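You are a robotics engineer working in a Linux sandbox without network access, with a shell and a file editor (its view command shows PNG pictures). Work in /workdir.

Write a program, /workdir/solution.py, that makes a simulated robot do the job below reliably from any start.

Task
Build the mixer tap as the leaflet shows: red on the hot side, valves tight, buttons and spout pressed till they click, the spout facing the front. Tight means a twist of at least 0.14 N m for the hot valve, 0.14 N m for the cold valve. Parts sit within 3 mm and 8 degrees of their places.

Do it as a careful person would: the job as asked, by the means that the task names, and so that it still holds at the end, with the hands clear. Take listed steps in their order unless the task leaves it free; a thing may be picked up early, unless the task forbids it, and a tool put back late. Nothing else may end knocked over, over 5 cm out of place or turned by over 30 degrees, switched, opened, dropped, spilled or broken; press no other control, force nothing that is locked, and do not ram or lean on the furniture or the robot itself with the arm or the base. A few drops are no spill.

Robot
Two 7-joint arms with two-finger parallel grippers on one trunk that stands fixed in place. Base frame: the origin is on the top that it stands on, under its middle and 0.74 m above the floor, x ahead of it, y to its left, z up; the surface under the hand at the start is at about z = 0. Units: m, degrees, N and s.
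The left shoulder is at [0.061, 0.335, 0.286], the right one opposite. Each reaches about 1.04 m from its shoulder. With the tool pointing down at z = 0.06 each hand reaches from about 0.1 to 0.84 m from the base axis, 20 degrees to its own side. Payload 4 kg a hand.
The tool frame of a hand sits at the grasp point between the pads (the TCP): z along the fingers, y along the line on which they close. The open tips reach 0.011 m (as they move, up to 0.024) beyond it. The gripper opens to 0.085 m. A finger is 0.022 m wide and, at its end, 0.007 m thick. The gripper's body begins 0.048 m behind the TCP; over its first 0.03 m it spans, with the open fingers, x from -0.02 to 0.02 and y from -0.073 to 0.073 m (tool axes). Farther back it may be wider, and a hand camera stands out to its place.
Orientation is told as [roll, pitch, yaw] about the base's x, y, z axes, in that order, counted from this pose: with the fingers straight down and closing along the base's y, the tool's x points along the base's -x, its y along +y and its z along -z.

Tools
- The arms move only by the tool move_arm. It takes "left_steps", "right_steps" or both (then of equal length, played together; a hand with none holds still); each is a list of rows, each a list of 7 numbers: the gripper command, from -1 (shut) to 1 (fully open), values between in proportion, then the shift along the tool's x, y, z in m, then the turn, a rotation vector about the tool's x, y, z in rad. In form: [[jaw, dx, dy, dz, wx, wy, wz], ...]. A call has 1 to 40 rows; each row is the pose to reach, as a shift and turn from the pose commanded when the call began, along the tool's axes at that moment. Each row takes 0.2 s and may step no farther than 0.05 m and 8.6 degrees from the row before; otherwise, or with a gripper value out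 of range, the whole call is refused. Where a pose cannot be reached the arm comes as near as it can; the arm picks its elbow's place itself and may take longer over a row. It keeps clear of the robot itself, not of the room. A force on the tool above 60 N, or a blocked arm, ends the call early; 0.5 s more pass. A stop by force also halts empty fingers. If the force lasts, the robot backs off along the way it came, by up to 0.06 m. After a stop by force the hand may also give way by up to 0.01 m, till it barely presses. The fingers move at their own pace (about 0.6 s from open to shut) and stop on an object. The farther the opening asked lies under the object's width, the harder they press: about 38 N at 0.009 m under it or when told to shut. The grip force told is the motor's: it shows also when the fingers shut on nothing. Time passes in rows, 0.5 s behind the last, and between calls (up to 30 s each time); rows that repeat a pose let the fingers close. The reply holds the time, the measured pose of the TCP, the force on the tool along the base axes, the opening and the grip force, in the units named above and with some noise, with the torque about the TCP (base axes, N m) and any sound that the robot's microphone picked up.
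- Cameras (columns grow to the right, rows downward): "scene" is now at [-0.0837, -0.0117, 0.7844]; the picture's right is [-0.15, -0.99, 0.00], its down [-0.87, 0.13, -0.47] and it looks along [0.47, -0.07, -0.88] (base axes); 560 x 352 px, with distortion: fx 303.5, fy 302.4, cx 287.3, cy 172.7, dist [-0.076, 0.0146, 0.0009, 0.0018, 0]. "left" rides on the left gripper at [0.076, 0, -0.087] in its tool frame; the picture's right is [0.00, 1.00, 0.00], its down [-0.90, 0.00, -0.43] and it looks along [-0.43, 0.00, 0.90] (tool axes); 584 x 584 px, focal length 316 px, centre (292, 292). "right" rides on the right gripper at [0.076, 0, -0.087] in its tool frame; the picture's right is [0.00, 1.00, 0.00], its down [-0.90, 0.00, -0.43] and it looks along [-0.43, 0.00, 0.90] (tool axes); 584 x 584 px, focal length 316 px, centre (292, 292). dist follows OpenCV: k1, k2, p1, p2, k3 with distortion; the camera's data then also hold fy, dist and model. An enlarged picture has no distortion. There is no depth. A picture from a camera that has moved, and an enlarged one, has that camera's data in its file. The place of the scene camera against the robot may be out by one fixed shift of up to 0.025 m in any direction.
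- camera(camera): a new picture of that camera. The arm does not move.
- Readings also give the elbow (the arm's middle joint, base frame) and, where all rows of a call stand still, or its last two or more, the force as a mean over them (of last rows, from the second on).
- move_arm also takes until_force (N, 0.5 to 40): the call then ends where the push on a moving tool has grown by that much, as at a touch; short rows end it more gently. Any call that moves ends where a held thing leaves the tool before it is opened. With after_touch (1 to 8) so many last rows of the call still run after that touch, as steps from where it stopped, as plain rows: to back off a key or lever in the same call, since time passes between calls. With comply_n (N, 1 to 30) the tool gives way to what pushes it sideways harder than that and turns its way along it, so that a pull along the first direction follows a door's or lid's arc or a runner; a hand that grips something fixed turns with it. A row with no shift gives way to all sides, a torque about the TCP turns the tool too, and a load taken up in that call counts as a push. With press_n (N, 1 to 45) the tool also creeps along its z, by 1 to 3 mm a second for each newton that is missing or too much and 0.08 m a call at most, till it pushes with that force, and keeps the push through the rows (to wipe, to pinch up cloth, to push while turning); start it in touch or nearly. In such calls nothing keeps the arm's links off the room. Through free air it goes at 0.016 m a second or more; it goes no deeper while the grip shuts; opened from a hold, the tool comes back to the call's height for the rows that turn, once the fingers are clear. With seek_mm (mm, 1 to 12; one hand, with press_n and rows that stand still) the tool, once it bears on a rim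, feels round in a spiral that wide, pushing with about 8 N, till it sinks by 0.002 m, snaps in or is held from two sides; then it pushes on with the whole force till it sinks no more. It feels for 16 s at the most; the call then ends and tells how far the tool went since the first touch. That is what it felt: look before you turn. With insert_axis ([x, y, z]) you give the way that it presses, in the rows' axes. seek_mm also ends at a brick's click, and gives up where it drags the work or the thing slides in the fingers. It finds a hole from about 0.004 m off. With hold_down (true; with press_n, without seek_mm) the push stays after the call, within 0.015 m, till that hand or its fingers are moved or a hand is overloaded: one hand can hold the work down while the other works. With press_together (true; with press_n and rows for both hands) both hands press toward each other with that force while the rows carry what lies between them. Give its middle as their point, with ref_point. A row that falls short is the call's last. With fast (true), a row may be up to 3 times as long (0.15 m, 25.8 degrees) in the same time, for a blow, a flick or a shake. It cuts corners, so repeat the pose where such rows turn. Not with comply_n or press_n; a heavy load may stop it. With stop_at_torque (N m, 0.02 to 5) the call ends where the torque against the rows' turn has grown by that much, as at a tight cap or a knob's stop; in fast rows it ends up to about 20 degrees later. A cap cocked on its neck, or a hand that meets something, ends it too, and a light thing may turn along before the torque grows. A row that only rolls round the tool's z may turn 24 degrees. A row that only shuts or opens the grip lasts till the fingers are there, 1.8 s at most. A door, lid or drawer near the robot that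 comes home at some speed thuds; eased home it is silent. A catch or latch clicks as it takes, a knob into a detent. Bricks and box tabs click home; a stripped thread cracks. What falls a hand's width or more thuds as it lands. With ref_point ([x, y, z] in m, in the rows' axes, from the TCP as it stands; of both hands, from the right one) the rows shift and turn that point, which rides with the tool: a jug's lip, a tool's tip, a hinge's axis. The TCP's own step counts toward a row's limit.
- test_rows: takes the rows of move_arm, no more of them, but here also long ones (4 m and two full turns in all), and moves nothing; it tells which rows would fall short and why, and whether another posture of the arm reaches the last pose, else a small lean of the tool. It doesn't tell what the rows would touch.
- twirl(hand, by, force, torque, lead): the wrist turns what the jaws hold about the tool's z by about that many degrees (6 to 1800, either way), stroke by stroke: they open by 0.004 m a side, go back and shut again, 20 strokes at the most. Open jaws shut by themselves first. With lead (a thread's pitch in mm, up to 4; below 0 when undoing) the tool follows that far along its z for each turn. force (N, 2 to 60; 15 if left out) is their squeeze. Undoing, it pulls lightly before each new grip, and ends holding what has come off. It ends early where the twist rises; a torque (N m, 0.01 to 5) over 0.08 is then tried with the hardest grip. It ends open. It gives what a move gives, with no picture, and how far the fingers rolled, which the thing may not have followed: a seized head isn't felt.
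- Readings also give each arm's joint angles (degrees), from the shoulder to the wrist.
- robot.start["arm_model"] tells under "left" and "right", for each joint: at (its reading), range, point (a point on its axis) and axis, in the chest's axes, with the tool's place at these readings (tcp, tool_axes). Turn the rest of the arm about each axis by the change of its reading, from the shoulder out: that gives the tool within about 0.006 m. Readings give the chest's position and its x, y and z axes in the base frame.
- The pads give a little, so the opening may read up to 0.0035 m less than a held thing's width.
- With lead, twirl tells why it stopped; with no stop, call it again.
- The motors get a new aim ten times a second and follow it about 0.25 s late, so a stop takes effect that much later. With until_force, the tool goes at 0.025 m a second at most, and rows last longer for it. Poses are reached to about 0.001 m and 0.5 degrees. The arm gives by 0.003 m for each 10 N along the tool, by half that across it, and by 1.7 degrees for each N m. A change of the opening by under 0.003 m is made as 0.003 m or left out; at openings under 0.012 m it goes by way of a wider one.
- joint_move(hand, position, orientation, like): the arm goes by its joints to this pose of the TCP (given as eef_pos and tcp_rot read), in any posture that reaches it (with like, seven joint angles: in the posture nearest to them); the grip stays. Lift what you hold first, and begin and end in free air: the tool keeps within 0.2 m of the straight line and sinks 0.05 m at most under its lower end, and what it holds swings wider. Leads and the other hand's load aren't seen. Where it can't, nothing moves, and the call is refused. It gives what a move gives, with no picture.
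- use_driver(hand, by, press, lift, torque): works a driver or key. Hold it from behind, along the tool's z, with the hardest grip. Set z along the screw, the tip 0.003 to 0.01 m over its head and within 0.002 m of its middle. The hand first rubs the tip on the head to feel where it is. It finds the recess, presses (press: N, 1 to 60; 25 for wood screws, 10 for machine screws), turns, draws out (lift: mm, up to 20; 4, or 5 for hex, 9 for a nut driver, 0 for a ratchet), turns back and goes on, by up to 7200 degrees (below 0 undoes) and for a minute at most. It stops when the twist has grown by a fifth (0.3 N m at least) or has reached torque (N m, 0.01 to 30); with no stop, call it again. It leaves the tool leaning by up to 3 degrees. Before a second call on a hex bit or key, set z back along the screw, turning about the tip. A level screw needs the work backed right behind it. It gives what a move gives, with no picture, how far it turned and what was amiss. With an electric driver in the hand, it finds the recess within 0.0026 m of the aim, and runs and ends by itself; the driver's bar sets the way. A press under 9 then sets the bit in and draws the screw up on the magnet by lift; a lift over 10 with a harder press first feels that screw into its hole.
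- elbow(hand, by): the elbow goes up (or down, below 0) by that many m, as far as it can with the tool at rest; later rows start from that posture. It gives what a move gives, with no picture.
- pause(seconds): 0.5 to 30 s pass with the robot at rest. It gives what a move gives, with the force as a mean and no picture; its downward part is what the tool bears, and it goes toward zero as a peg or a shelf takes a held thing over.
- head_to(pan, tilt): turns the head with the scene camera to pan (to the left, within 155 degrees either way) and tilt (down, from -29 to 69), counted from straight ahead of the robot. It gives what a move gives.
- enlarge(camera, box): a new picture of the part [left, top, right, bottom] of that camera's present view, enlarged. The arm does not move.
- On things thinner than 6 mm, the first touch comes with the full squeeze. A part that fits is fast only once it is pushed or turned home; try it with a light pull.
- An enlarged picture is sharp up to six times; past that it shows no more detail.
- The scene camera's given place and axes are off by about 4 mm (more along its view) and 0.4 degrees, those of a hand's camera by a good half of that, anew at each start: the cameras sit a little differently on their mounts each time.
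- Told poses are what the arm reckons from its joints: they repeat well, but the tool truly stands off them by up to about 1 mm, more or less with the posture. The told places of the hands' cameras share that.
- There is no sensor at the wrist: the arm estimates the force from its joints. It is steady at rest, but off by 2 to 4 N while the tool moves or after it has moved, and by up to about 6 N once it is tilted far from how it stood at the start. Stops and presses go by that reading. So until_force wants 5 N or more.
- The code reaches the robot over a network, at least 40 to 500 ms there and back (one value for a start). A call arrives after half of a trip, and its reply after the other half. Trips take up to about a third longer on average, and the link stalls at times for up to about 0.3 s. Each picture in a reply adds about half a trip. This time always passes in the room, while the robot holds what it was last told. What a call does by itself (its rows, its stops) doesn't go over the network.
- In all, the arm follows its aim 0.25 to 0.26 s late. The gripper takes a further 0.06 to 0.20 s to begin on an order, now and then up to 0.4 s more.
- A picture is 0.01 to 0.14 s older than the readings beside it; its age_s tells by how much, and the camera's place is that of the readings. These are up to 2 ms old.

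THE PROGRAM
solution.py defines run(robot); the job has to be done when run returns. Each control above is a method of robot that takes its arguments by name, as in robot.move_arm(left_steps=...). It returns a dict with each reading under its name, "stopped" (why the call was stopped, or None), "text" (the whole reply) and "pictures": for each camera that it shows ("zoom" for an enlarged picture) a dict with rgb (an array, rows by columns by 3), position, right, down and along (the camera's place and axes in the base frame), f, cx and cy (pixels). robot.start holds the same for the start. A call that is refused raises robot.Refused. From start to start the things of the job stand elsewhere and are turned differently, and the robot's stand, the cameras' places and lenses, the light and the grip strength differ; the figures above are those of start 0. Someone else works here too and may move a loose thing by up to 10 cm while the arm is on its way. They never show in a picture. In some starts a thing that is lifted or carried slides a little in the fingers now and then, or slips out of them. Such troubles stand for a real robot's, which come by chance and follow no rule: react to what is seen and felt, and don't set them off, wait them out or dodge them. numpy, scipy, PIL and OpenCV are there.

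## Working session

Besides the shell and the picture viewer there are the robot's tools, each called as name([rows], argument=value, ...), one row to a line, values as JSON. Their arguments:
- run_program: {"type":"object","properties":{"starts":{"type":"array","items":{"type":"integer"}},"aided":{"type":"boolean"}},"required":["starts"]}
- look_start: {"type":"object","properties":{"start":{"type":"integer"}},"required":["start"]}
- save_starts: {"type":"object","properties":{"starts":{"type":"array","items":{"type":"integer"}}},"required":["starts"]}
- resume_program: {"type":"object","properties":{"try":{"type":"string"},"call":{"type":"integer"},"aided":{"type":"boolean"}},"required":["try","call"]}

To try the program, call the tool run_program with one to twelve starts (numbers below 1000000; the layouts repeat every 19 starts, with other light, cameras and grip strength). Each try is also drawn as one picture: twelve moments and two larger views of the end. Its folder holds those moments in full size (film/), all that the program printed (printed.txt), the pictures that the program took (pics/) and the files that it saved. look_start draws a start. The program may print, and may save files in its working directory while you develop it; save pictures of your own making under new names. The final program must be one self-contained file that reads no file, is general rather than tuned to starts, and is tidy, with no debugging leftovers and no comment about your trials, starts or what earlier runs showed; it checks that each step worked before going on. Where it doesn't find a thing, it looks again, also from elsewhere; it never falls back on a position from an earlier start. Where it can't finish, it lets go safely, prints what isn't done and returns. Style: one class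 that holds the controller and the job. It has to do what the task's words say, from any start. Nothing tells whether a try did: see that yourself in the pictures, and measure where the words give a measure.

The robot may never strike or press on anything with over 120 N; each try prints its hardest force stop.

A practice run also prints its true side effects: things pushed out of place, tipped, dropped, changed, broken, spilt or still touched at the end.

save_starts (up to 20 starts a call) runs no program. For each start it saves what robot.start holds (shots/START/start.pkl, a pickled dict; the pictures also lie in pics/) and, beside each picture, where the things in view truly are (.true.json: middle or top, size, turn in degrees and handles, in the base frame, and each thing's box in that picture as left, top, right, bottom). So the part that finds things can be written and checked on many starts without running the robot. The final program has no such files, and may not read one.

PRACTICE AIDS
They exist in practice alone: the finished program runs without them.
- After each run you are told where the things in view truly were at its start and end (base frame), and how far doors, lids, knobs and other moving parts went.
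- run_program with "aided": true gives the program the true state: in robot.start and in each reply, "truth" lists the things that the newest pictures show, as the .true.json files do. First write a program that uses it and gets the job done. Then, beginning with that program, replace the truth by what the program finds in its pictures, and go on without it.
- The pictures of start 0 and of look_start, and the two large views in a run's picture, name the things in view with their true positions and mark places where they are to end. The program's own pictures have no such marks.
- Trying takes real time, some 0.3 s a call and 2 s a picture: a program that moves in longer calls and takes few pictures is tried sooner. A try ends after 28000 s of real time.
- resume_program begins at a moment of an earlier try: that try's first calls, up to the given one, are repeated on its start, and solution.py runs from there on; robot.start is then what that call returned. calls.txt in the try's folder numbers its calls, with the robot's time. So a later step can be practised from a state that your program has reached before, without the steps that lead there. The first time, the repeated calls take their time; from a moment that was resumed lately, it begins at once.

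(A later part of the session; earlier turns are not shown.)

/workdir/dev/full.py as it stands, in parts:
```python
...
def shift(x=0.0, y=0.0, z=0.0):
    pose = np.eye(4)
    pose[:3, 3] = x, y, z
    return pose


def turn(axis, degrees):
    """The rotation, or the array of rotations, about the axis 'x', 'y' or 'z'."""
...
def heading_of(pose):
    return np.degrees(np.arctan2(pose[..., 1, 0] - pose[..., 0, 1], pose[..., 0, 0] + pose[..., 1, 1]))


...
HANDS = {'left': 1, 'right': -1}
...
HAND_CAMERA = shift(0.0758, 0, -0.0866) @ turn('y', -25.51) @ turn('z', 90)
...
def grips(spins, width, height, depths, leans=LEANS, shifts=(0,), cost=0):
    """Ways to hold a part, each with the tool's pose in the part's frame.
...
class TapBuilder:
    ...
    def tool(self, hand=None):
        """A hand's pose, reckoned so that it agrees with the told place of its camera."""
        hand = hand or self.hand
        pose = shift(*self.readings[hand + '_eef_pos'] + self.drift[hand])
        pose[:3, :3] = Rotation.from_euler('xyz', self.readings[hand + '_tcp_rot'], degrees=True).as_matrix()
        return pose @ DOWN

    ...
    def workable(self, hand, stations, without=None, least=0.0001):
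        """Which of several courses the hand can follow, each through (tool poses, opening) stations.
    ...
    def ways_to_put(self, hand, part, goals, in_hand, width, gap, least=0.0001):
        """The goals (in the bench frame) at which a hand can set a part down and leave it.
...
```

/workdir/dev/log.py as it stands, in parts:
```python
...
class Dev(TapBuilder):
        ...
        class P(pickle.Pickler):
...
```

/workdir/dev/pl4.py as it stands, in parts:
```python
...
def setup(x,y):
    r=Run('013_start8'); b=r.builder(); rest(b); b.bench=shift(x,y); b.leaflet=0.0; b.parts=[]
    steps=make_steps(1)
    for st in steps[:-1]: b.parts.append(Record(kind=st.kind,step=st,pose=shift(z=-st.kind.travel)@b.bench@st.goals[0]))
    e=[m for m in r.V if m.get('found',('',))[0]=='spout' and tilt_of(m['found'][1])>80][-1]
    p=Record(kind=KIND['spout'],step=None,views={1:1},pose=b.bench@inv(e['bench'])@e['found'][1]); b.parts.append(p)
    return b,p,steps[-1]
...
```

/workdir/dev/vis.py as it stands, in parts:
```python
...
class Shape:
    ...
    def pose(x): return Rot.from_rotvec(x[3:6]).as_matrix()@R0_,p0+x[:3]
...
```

View /workdir/v/a.png

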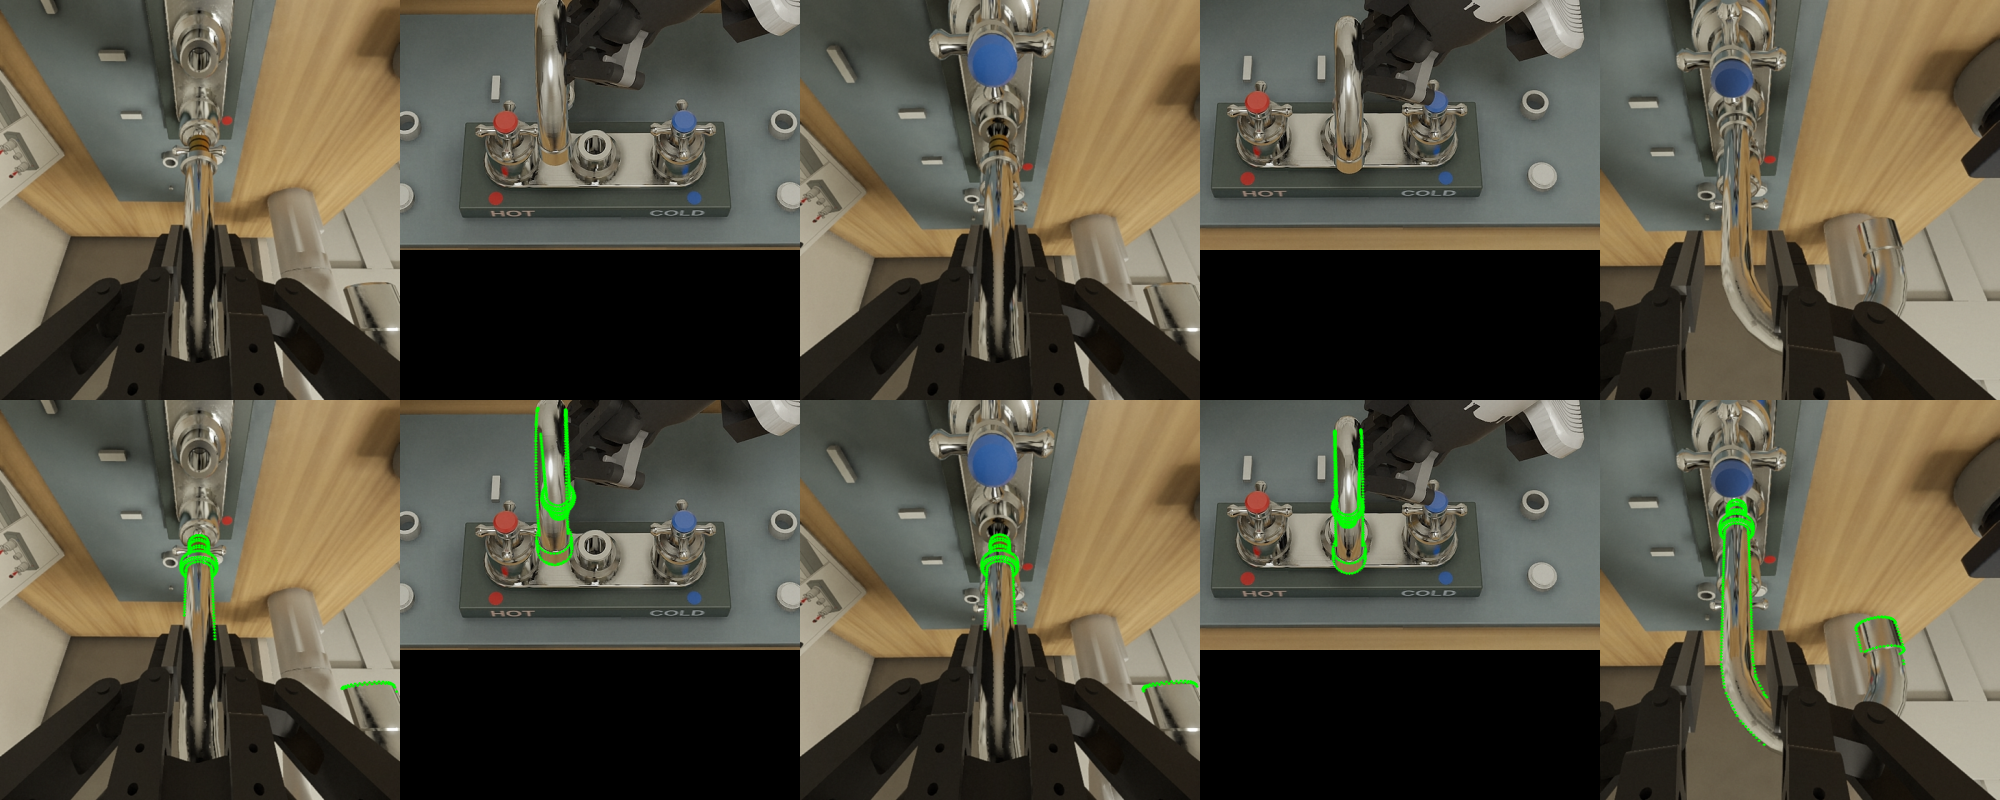

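```bash
cd /workdir; export OPENBLAS_NUM_THREADS=1; cat > dev/pl7.py <<'E'
import sys; A=sys.argv[1:]; sys.argv=sys.argv[:1]
exec(open('/workdir/dev/pl4.py').read())
for x,y in eval(A[0]):
  b,p,st=setup(x,y); P=b.bench@shift(.0905,.143,.0297); P[:3,:3]=[[-1,0,0],[0,0,-1],[0,-1,0]]; p.pose=P
  heads=np.arange(-180,180,15); goals=st.goals[0]@turn('z',heads)
  print('O',x,y)
  for h in HANDS:
   for spin in (90,-90):
    for lean in (-90,-80,-65,-50,-40,40,50,65,80,90):
        out=None
        for d in (14,12,10,8,6,3):
            g=[g for g in grips([spin],19.5,float(A[1]),(d,),(abs(lean),)) if g.lean==lean][0]
            G=(p.pose@g.tool)[None]; op=g.width+0.009
            S=[(G @ shift(z=-0.08), op), (shift(z=0.05) @ G, g.width),(G @ shift(z=-0.015), op), (G, op), (G, g.width)]
            i,j,s=b.workable(h,S,p)
            if len(i): out=d; break
        if not out: continue
        e,hv,j2,s2=b.ways_to_put(h,p,goals,inv(g.tool),g.width,0.009)
        H={}
        for a,c in zip(heading_of(e),s2): H[int(round(a))]=min(H.get(int(round(a)),999),int(c))
        cam='up' if (g.tool@HAND_CAMERA)[2,3]>g.tool[2,3]+0.087*np.cos(np.radians(lean)) else 'down'
        if H: print(f'  {h:5} lean {lean:3} cam {cam:4} depth {out:2} strain {s.min():3.0f} put', ' '.join(f'{a}:{c}' for a,c in sorted(H.items())))
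E
python3 dev/pl7.py "[(0.265,-0.06),(0.265,-0.01),(0.265,0.09),(0.315,-0.06),(0.315,0.09)]" 102
```

```text
O 0.265 -0.06
  left  lean -90 cam down depth 14 strain   0 put 135:6 150:0
  left  lean -80 cam down depth 14 strain   6 put 135:1 150:0 165:0
  left  lean -65 cam down depth 14 strain   8 put 105:17 120:3 135:0 150:0 165:0
  left  lean  65 cam up   depth 14 strain   0 put 105:17 120:6 135:9 150:7 165:0
  left  lean  80 cam up   depth 14 strain   0 put 135:14 150:4 165:0
  left  lean  90 cam up   depth 14 strain   0 put 135:18 150:3
  right lean -90 cam down depth 14 strain   0 put 30:1 45:8
  right lean -80 cam down depth 14 strain   0 put 15:3 30:0 45:4
  right lean -65 cam down depth 14 strain   0 put 15:4 30:0 45:0 60:5 75:16
  right lean -50 cam down depth 12 strain   0 put -165:12 -150:5 -135:10 15:3 30:0 45:0 60:0 75:4 90:12
  right lean -40 cam down depth 10 strain   1 put -180:10 -165:4 -150:0 -135:6 15:1 30:0 45:0 60:0 75:0 90:4 105:9 120:14 165:14
  right lean  40 cam up   depth 10 strain   1 put -180:21 -165:15 -150:7 -135:20 15:1 30:0 45:0 60:3 75:6 90:7 105:21 120:30 165:34
  right lean  50 cam up   depth 12 strain   0 put -165:25 -150:13 15:16 30:6 45:6 60:6 75:6 90:17
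  right lean  65 cam up   depth 14 strain   0 put 15:14 30:13 45:12 60:11 75:17
  right lean  80 cam up   depth 14 strain   0 put 15:14 30:20 45:16
  right lean  90 cam up   depth 14 strain   0 put 30:21 45:21
O 0.265 -0.01
  left  lean -90 cam down depth 14 strain   0 put 135:6 150:0
  left  lean -80 cam down depth 14 strain   4 put 135:2 150:0 165:2
  left  lean -65 cam down depth 14 strain   6 put 105:16 120:4 135:0 150:0 165:3
  left  lean  65 cam up   depth 14 strain   0 put 105:16 120:7 135:11 150:13 165:3
  left  lean  80 cam up   depth 14 strain   0 put 135:16 150:11 165:2
  left  lean  90 cam up   depth 14 strain   0 put 135:21 150:10
  right lean -90 cam down depth 14 strain   0 put 30:0 45:6
  right lean -80 cam down depth 14 strain   0 put 15:3 30:0 45:3
  right lean -65 cam down depth 14 strain   0 put 15:3 30:0 45:0 60:4 75:16
  right lean -50 cam down depth 12 strain   0 put -135:14 15:2 30:0 45:0 60:0 75:4 90:14
  right lean -40 cam down depth 10 strain   1 put -165:10 -150:3 -135:7 15:0 30:0 45:0 60:0 75:0 90:6 105:13
  right lean  40 cam up   depth 10 strain   2 put -165:20 -150:6 -135:17 15:0 30:0 45:0 60:0 75:2 90:9 105:20
  right lean  50 cam up   depth 12 strain   0 put 15:10 30:6 45:5 60:5 75:6 90:17
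  right lean  65 cam up   depth 14 strain   0 put 15:5 30:15 45:12 60:8 75:16
  right lean  80 cam up   depth 14 strain   0 put 15:5 30:14 45:16
  right lean  90 cam up   depth 14 strain   0 put 30:13 45:21
O 0.265 0.09
  left  lean -90 cam down depth 14 strain   0 put 135:9 150:2
  left  lean -80 cam down depth 14 strain   0 put 135:5 150:0 165:2
  left  lean -65 cam down depth 14 strain   6 put 105:16 120:6 135:0 150:0 165:3
  left  lean -50 cam down depth 12 strain  10 put -30:1 -15:8 0:19 90:11 105:4 120:0 135:0 150:0 165:4
  left  lean -40 cam down depth 10 strain  13 put -45:6 -30:0 -15:1 0:6 15:10 30:12 45:13 60:11 75:8 90:3 105:0 120:0 135:0 150:0 165:2
  left  lean  40 cam up   depth 10 strain   0 put -45:45 -30:8 -15:13 0:17 15:29 30:37 60:30 75:20 90:9 105:6 120:6 135:3 150:1 165:4
  left  lean  50 cam up   depth 12 strain   0 put -30:13 -15:22 0:27 90:19 105:8 120:6 135:6 150:7 165:17
  left  lean  65 cam up   depth 14 strain   0 put 105:20 120:12 135:12 150:12 165:19
  left  lean  80 cam up   depth 14 strain   0 put 135:16 150:24 165:19
  left  lean  90 cam up   depth 14 strain   0 put 135:20 150:26
  right lean -90 cam down depth 14 strain   0 put 30:0 45:6
  right lean -80 cam down depth 14 strain   0 put 15:0 30:0 45:0
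  right lean -65 cam down depth 14 strain   0 put 15:0 30:0 45:0 60:3 75:17
  right lean -50 cam down depth 12 strain   0 put 15:0 30:0 45:0 60:0 75:6
  right lean -40 cam down depth 10 strain   0 put -120:7 -105:15 -45:0 -15:9 0:0 15:0 30:0 45:0 60:0 75:0 90:11
  right lean  40 cam up   depth 10 strain  11 put -45:0 -15:9 0:0 15:0 30:0 45:0 60:0 75:0 90:11
  right lean  50 cam up   depth 12 strain   1 put 15:0 30:0 45:0 60:0 75:6
  right lean  65 cam up   depth 14 strain   0 put 15:0 30:3 45:7 60:3 75:17
  right lean  80 cam up   depth 14 strain   0 put 15:0 30:0 45:10
  right lean  90 cam up   depth 14 strain   4 put 30:0 45:15
O 0.315 -0.06
  left  lean -90 cam down depth 14 strain   0 put 135:9 150:2
  left  lean -80 cam down depth 14 strain   2 put 135:6 150:0 165:0
  left  lean -65 cam down depth 14 strain   6 put 105:36 120:9 135:0 150:0 165:0
  left  lean  65 cam up   depth 14 strain   0 put 105:36 120:9 135:6 150:8 165:0
  left  lean  80 cam up   depth 14 strain   0 put 135:12 150:5 165:0
  left  lean  90 cam up   depth 14 strain   0 put 135:15 150:6
  right lean -90 cam down depth 14 strain   0 put 30:6 45:14
  right lean -80 cam down depth 14 strain   0 put 15:0 30:0 45:8
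  right lean -65 cam down depth 14 strain   0 put -135:17 15:0 30:0 45:1 60:11 75:36
  right lean -50 cam down depth 12 strain   0 put -165:12 -150:3 -135:0 15:0 30:0 45:0 60:1 75:10
  right lean -40 cam down depth 10 strain   0 put -180:11 -165:4 -150:0 -135:0 -120:0 0:2 15:0 30:0 45:0 60:0 75:3 90:10 105:20
  right lean  40 cam up   depth 10 strain   0 put -180:18 -165:7 -150:3 -135:0 -120:12 0:2 15:0 30:0 45:0 60:2 75:6 90:15 105:30
  right lean  50 cam up   depth 12 strain   0 put -165:20 -150:7 -135:21 15:6 30:6 45:5 60:6 75:13
  right lean  65 cam up   depth 14 strain   0 put -135:40 15:14 30:12 45:10 60:11 75:36
  right lean  80 cam up   depth 14 strain   0 put 15:12 30:19 45:12
  right lean  90 cam up   depth 14 strain   0 put 30:24 45:16
O 0.315 0.09
  left  lean -90 cam down depth 14 strain   0 put 135:16 150:6
  left  lean -80 cam down depth 14 strain   0 put 135:10 150:1 165:0
  left  lean -65 cam down depth 14 strain   6 put -45:14 -30:10 105:36 120:12 135:2 150:0 165:0
  left  lean -50 cam down depth 12 strain   7 put -45:0 -30:0 -15:8 0:20 105:10 120:2 135:0 150:0 165:0
  left  lean -40 cam down depth 10 strain  10 put -180:3 -60:0 -45:0 -30:0 -15:1 0:7 15:13 75:14 90:9 105:2 120:0 135:0 150:0 165:0
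  left  lean  40 cam up   depth 10 strain   2 put -180:3 -45:0 -30:4 -15:6 0:13 15:25 75:27 90:16 105:6 120:5 135:1 150:0 165:0
  left  lean  50 cam up   depth 12 strain   0 put -45:23 -30:9 -15:17 0:24 105:13 120:6 135:6 150:6 165:7
  left  lean  65 cam up   depth 14 strain   0 put -45:38 -30:20 105:36 120:13 135:11 150:12 165:18
  left  lean  80 cam up   depth 14 strain   0 put 135:12 150:18 165:17
  left  lean  90 cam up   depth 14 strain   0 put 135:16 150:22
  right lean -90 cam down depth 14 strain   0 put 30:2 45:8
  right lean -80 cam down depth 14 strain   0 put 15:0 30:0 45:5
  right lean -65 cam down depth 14 strain   0 put 15:0 30:0 45:0 60:8
  right lean -50 cam down depth 12 strain   0 put -105:19 0:0 15:0 30:0 45:0 60:0 75:13
  right lean -40 cam down depth 10 strain   0 put -120:6 -105:6 -90:6 -60:0 -45:6 -30:11 -15:2 0:0 15:0 30:0 45:0 60:0 75:6
  right lean  40 cam up   depth 10 strain   0 put -105:6 -45:6 -30:10 -15:2 0:0 15:0 30:0 45:0 60:0 75:6
  right lean  50 cam up   depth 12 strain   0 put -105:22 0:0 15:0 30:0 45:0 60:0 75:13
  right lean  65 cam up   depth 14 strain   0 put 15:0 30:6 45:3 60:8
  right lean  80 cam up   depth 14 strain   0 put 15:0 30:2 45:11
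  right lean  90 cam up   depth 14 strain   0 put 30:2 45:14
```

```bash
cd /workdir; for s in 0 1 10 16 2 12; do echo "=== $s"; grep -v "^ \|^\[" runs/018_start$s/log.txt | uniq -c | head -14; done; awk '/== hot cover|== cold cover/{f=1} f' runs/018_start1/log.txt | grep -v "feel  " | cut -c1-220 | head -75
```

```text
=== 0
      1 spout: there is no way to grasp it
      1 spout: it slipped out of the fingers
      2 spout: it does not come to lie so that it can be fitted
      1 The tap is built.
=== 1
      1 hot cover: it slipped out of the fingers
      1 hot cover: it is not where it was expected
      2 cold cover: it is not where it was expected
     14 hot button: there is no way to grasp it
      1 Not done: hot button, cold button, ring, spout.
=== 10
      1 cold valve: it slipped out of the fingers
     14 hot handle: there is no way to grasp it
      1 Not done: hot handle, hot button, cold button, ring, spout.
=== 16
     14 spout: it cannot be set down as it is held
      4 clearing the hands: it cannot be put down
      1 Not done: spout.
=== 2
     14 cold handle: there is no way to grasp it
      1 Not done: cold handle, hot handle, hot button, cold button, ring, spout.
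=== 12
      1 hot button: the arm did not get there (None)
      1 ring: it slipped out of the fingers
      6 spout: it does not come to lie so that it can be fitted
      1 spout: it slipped out of the fingers
      5 spout: it does not come to lie so that it can be fitted
      1 spout: it slipped out of the fingers
      1 spout: the arm did not get there (stopped in row 8 (left hand): the arm was blocked (upper arm on something outside); the commanded pose is now the measured one)
      1 Not done: spout.
[ 449.9 c161 cpu24] == hot cover
      look#47x1 cover seen 0.27 [468.7 358.9   7.3] t0.0 h0 | err [-0.3  1.9  7.8] true tilt 90 yaw 137.0
      look#48x1 cover seen 0.40 [472.8 349.1  42.7] t176.7 h9 | err [ 5.2 -7.8 -3.7] true tilt 90 yaw 137.0
      look#49x1 cover seen 0.64 [453.3 338.5  24.2] t90.2 h47 | err [ 0.3 -1.3  1.1] true tilt 90 yaw 137.0
      look#50x1 cover seen 0.71 [454.8 341.6  23. ] t89.1 h47 | err [1.7 1.9 0.4] true tilt 90 yaw 137.0
      look#50x2 cover seen 0.69 [453.8 340.8  22.3] t89.6 h47 | err [ 0.8  1.1 -0.5] true tilt 90 yaw 137.0
      look#51x1 cover seen 0.71 [454.5 341.5  23.4] t89.1 h47 | err [1.4 1.9 0.7] true tilt 90 yaw 137.0
      look#51x3 cover seen 0.67 [453.8 340.8  22.4] t89.3 h47 | err [ 0.7  1.1 -0.3] true tilt 90 yaw 137.0
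[ 480.7 c181 cpu27] grasped cover left lean 65 cost 97.5 opening 0.0464 tool [476.3 365.3  33.1] t24.5 h-133
      hold#52 moved 0.7 seen [0.68, 0.4, 0.68, 0.36, 0.35] d [ 0.4  0.1 -0.3] tilt 0.5 spin 0.0 | err [ 1.1  1.6 -1.2] true tilt 90 yaw 137.0
hot cover: it slipped out of the fingers
[ 489.6 c186 cpu27] dump 9 call < call < follow < travel < carry_to < insert < install < install < attempt
[ 492.3 c188 cpu27] == hot cover
[ 499.5 c199 cpu35] search
      look#62x1 cover seen 0.19 [210.2 155.4  24.9] t30.9 h27 | err [-399.7  -94.9   22.1] true tilt 90 yaw -101.0
      look#63x1 cover seen 0.26 [244.8 144.2  47.5] t89.9 h93 | err [-376.3  -89.3   24.5] true tilt 90 yaw -101.0
      look#64x1 cover seen 0.22 [232.2 164.6  38.1] t92.5 h95 | err [-389.9  -69.    14.1] true tilt 90 yaw -101.0
hot cover: it is not where it was expected
[ 521.5 c208 cpu37] dump 7 locate < locate < take < fetch < install < install < attempt
[ 521.5 c208 cpu37] == hot cover
[ 525.1 c218 cpu47] search
      look#74x1 cover seen 0.62 [ 166.2 -276.4    0. ] t0.0 h-0 | err [-0.8 -0.4 -0.5] true tilt 0 yaw 105.0
      look#75x1 cover seen 0.59 [ 166.5 -276.2    0. ] t0.0 h-0 | err [-0.5 -0.2 -0.5] true tilt 0 yaw 105.0
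      look#75x2 cover seen 0.57 [ 166.2 -276.4   -0.1] t0.0 h0 | err [-0.8 -0.4 -0.6] true tilt 0 yaw 105.0
[ 552.3 c227 cpu48] grasped cover right lean -32 cost 48.0 opening 0.0464 tool [ 171.8 -272.7   37.4] t32.1 h-150
      hold#76 moved 0.8 seen [0.62, 0.28, 0.3, 0.32, 0.3] d [ 0.1 -0.6 -0.1] tilt 0.9 spin -0.0 | err [-0.2  0.1  0.1] true tilt 0 yaw 105.0
      hold#77 moved 1.1 seen [0.58, 0.29, 0.33, 0.34, 0.31] d [-0.4  0.5 -0.8] tilt 0.2 spin 0.0 | err [ 1.9  0.3 -0.4] true tilt 1 yaw -150.0
      place#78 [0.7] [0.2 0.5]
      gap 93.0 [ 21.8 -20.7] [1.2, -1.1, -0.5]
      hold#79 moved 1.9 seen [0.53, 0.25, 0.23, 0.2, 0.27] d [ 0.7 -1.5  1. ] tilt 0.1 spin -0.0 | err [ 0.1 -1.3 -1. ] true tilt 1 yaw -151.0
        feel TOUCH [-0.1 -0.7  3. ] 0.2
      gap -1.0 [-0.1 -0.8] [1.6, -0.6, 2.2]
      look#80x1 cover seen 0.57 [265.6  65.9  47.5] t0.0 h-0 | err [ 0.6 -1.1 -1. ] true tilt 0 yaw -150.0
[ 575.2 c243 cpu49]    done hot cover [ 0.1 -0.  -0.5] t0.0 h-0
[ 575.2 c243 cpu49] == cold cover
[ 580.3 c257 cpu56] search
      look#94x1 cover seen 0.20 [ 211.  -184.9   16.7] t21.0 h-0 | err [ -45.6 -252.8  -33.4] true tilt 0 yaw -150.0
      look#95x1 cover seen 0.21 [ 232.1 -182.4   39.6] t43.3 h-72 | err [ -27.7 -264.7  -15.3] true tilt 0 yaw -150.0
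      look#96x1 cover seen 0.26 [ 243.9 -163.    47.8] t90.8 h-91 | err [ -21.6 -253.5  -24.5] true tilt 0 yaw -150.0
cold cover: it is not where it was expected
[ 602.1 c266 cpu57] dump 7 locate < locate < take < fetch < install < install < attempt
[ 602.1 c266 cpu57] == cold cover
[ 604.7 c280 cpu64] search
      look#110x1 cover seen 0.39 [ 69.5 -24.   17.4] t90.1 h90 | err [-195.3  -67.5  -54.7] true tilt 0 yaw -150.0
      look#111x1 cover seen 0.25 [49.7 14.6 33.1] t94.4 h-7 | err [-192.1  -55.2  -40.7] true tilt 0 yaw -150.0
      look#112x1 cover seen 0.23 [54.4 20.1 28.7] t87.8 h-133 | err [-226.7  -64.   -42.4] true tilt 0 yaw -150.0
cold cover: it is not where it was expected
[ 628.4 c289 cpu65] dump 7 locate < locate < take < fetch < install < install < attempt
[ 628.4 c289 cpu65] == cold cover
[ 633.2 c303 cpu74] search
[ 647.9 c306 cpu75] search
[ 655.6 c310 cpu76] search
[ 663.3 c314 cpu78] search
[ 670.0 c318 cpu79] search
[ 676.8 c322 cpu80] search
[ 683.8 c326 cpu81] search
[ 690.6 c330 cpu82] search
[ 697.2 c334 cpu83] search
[ 703.8 c338 cpu85] search
[ 710.8 c342 cpu86] search
[ 717.3 c346 cpu87] search
      look#137x1 cover seen 0.42 [644.2 253.2  25.5] t88.9 h169 | err [1.2 0.7 3. ] true tilt 90 yaw -101.0
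      look#138x1 cover seen 0.64 [642.9 253.9  22.7] t89.7 h169 | err [-0.2  1.4 -0.2] true tilt 90 yaw -101.0
      look#138x2 cover seen 0.62 [643.5 253.9  21.7] t90.4 h169 | err [ 0.4  1.4 -1.5] true tilt 90 yaw -101.0
      look#139x1 cover seen 0.67 [642.9 253.8  22.7] t89.6 h169 | err [-0.2  1.2 -0.1] true tilt 90 yaw -101.0
      look#139x3 cover seen 0.64 [643.5 253.8  21.7] t90.2 h169 | err [ 0.4  1.3 -1.4] true tilt 90 yaw -101.0
[ 741.3 c359 cpu89] grasped cover left lean -45 cost 67.5 opening 0.0461 tool [608.5 261.2  29.9] t45.0 h169
      hold#140 moved 1.0 seen [0.5, 0.42, 0.37, 0.38, 0.37] d [-0.3 -0.6 -0.2] tilt 0.8 spin 0.0 | err [-0.2  1.1 -2.1] true tilt 90 yaw -101.0
      hold#141 moved 4.8 seen [0.42, 0.35, 0.19, 0.39, 0.35] d [2.8 0.7 3.3] tilt 1.0 spin 0.0 | err [1.6 2.7 0.1] true tilt 1 yaw 64.0
      hold#142 moved 0.9 seen [0.43, 0.35, 0.36, 0.35, 0.26] d [ 0.4 -0.5  0.5] tilt 0.1 spin 0.0 | err [ 1.4  2.5 -0.7] true tilt 2 yaw 64.0
      place#143 [0.7] [-1.   1.5]
      gap 91.9 [ -6.2 -25.9] [-2.5, 1.9, -2.9]
      hold#144 moved 0.5 seen [0.44, 0.32, 0.33, 0.16, 0.19] d [ 0.2  0.2 -0.1] tilt 0.7 spin -0.0 | err [ 0.7  2.2 -1.1] true tilt 2 yaw 64.0
        feel TOUCH [ 0.2 -0.4  3.7] 0.5
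      gap -0.3 [-0.  -0.6] [-1.3, 2.5, 0.9]
```

```bash
cd /workdir; grep -n -B14 -A3 "did not get there (None)" runs/018_start12/log.txt | cut -c1-200; grep -B6 -A12 "ring: it slipped" runs/018_start12/log.txt | grep -v "feel  " | cut -c1-200;  grep -B6 -A16 "valve: it slipped" runs/018_start10/log.txt | grep -v "feel  " | cut -c1-200
```

```text
178-[ 583.5 c257 cpu27] grasped button left lean 0 cost 0.0 opening 0.0206 tool [398.1 181.   37.6] t0.2 h75
179-        feel  [0.  0.  0.2] 0.1
180-      hold#70 moved 0.9 seen [0.72, 0.58, 0.56, 0.51, 0.69] d [ 0.   0.8 -0.2] tilt 0.7 spin -0.0 | err [-0.5  0.4  0.1] true tilt 0 yaw 100.0
181-      hold#71 moved 1.1 seen [0.71, 0.55, 0.56, 0.47, 0.47] d [-0.1 -0.6 -0.7] tilt 0.6 spin 0.0 | err [1.1 0.2 0.9] true tilt 1 yaw 71.0
182-      place#72 [0.57] [-0.8 -0.6]
183-      gap 26.6 [26.4 24.8] [2.2, 0.2, -1.5]
184-        feel  [ 0.  -0.1  0.3] 0.3
185-      hold#73 moved 1.1 seen [0.69, 0.5, 0.53, 0.49, 0.51] d [0.4 0.8 0.5] tilt 0.8 spin 0.0 | err [-0.7  0.5  0.5] true tilt 1 yaw 70.0
186-        feel  [ 1.2 -0.9 -0.1] 0.4
187-        feel  [-0.4  0.3  0.2] 0.4
188-        feel TOUCH [-0.2 -0.   5.2] 0.6
189-      gap 1.1 [-0.1 -0.1] [1.1, -0.7, -1.1]
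190-[ 598.0 c270 cpu28]     heard: snap
191-[ 598.0 c270 cpu28]      {'press_n': 20} went [ 0.3  0.3 -2.1] 0.1 [0.07, 0.26, 0.16]
192:hot button: the arm did not get there (None)
193-[ 601.2 c272 cpu28] dump 6 slide < back_off < let_go < install < install < attempt
194-[ 601.2 c272 cpu28] == hot button
195-      look#74x1 button seen 0.91 [266.1  17.8 113.9] t7.5 h5 | err [ 0.7  1.1 -0.2] true tilt 0 yaw 70.0
[ 659.4 c317 cpu30] grasped ring right lean 0 cost 0.0 opening 0.0476 tool [ 446.7 -233.5   35.3] t0.2 h-45
      hold#85 moved 0.4 seen [0.86, 0.86, 0.86, 0.86, 0.86] d [0.1 0.2 0.3] tilt 0.1 spin -0.0 | err [ 1.3  0.3 -0.8] true tilt 0 yaw -175.0
ring: it slipped out of the fingers
[ 664.5 c321 cpu31] dump 9 call < call < follow < travel < carry_to < insert < install < install < attempt
[ 667.1 c323 cpu31] == ring
[ 669.7 c333 cpu34] search
      look#95x1 ring seen 0.83 [ 379.9 -129.2   12. ] t0.0 h-0 | err [ 0.9 -0.2 -0. ] true tilt 0 yaw -158.0
      look#96x1 ring seen 0.84 [ 380.1 -129.2   12. ] t0.0 h-0 | err [ 1.1 -0.2 -0. ] true tilt 0 yaw -158.0
      look#96x2 ring seen 0.84 [ 380.  -129.2   11.9] t0.0 h-1 | err [ 1.  -0.2 -0.1] true tilt 0 yaw -158.0
[ 688.3 c342 cpu34] grasped ring right lean 0 cost 0.0 opening 0.0476 tool [ 380.  -129.9   35.4] t0.0 h-75
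      hold#97 moved 0.6 seen [0.8, 0.79, 0.8, 0.78, 0.79] d [-0.3 -0.4 -0.3] tilt 0.2 spin 0.0 | err [ 0.6 -0.4  0.2] true tilt 0 yaw -158.0
      look#36x1 valve seen 0.74 [ 315.2 -195.6   14.5] t0.0 h-0 | err [ 0.2 -0.6  0.1] true tilt 0 yaw -90.0
[ 193.4 c103 cpu26] grasped valve right lean 0 cost 0.0 opening 0.0275 tool [ 316.  -195.2   58.6] t0.1 h-120
cold valve: it slipped out of the fingers
[ 196.5 c105 cpu26] dump 10 call < call < play < play < slide < lift < fetch < install < install < attempt
[ 199.4 c107 cpu26] == cold valve
[ 203.5 c121 cpu40] search
      look#50x1 valve seen 0.77 [ 315.1 -195.1   14.5] t0.0 h-0 | err [ 0.1 -1.1  0.1] true tilt 0 yaw -79.0
[ 235.4 c128 cpu40] grasped valve right lean 0 cost 0.0 opening 0.0275 tool [ 315.  -195.1   58.4] t0.2 h-60
      hold#51 moved 1.7 seen [0.78, 0.74, 0.7, 0.67, 0.67] d [ 0.  -0.1  1.3] tilt 1.1 spin 0.0 | err [-0.5 -0.7 -0.8] true tilt 0 yaw -79.0
      hold#52 moved 0.6 seen [0.8, 0.8, 0.8, 0.79, 0.78] d [-0.1  0.5 -0.2] tilt 0.2 spin -0.0 | err [ 0.5 -0.  -0.1] true tilt 1 yaw -79.0
      place#53 [0.83] [0.2 0.3]
      gap 79.2 [ 17.4 -30.3] [0.4, -1.3, -1.7]
      hold#54 moved 0.6 seen [0.73, 0.74, 0.69, 0.61, 0.52] d [ 0.  -0.4 -0.3] tilt 0.1 spin 0.0 | err [-0.1 -0.6 -0.8] true tilt 1 yaw -79.0
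```

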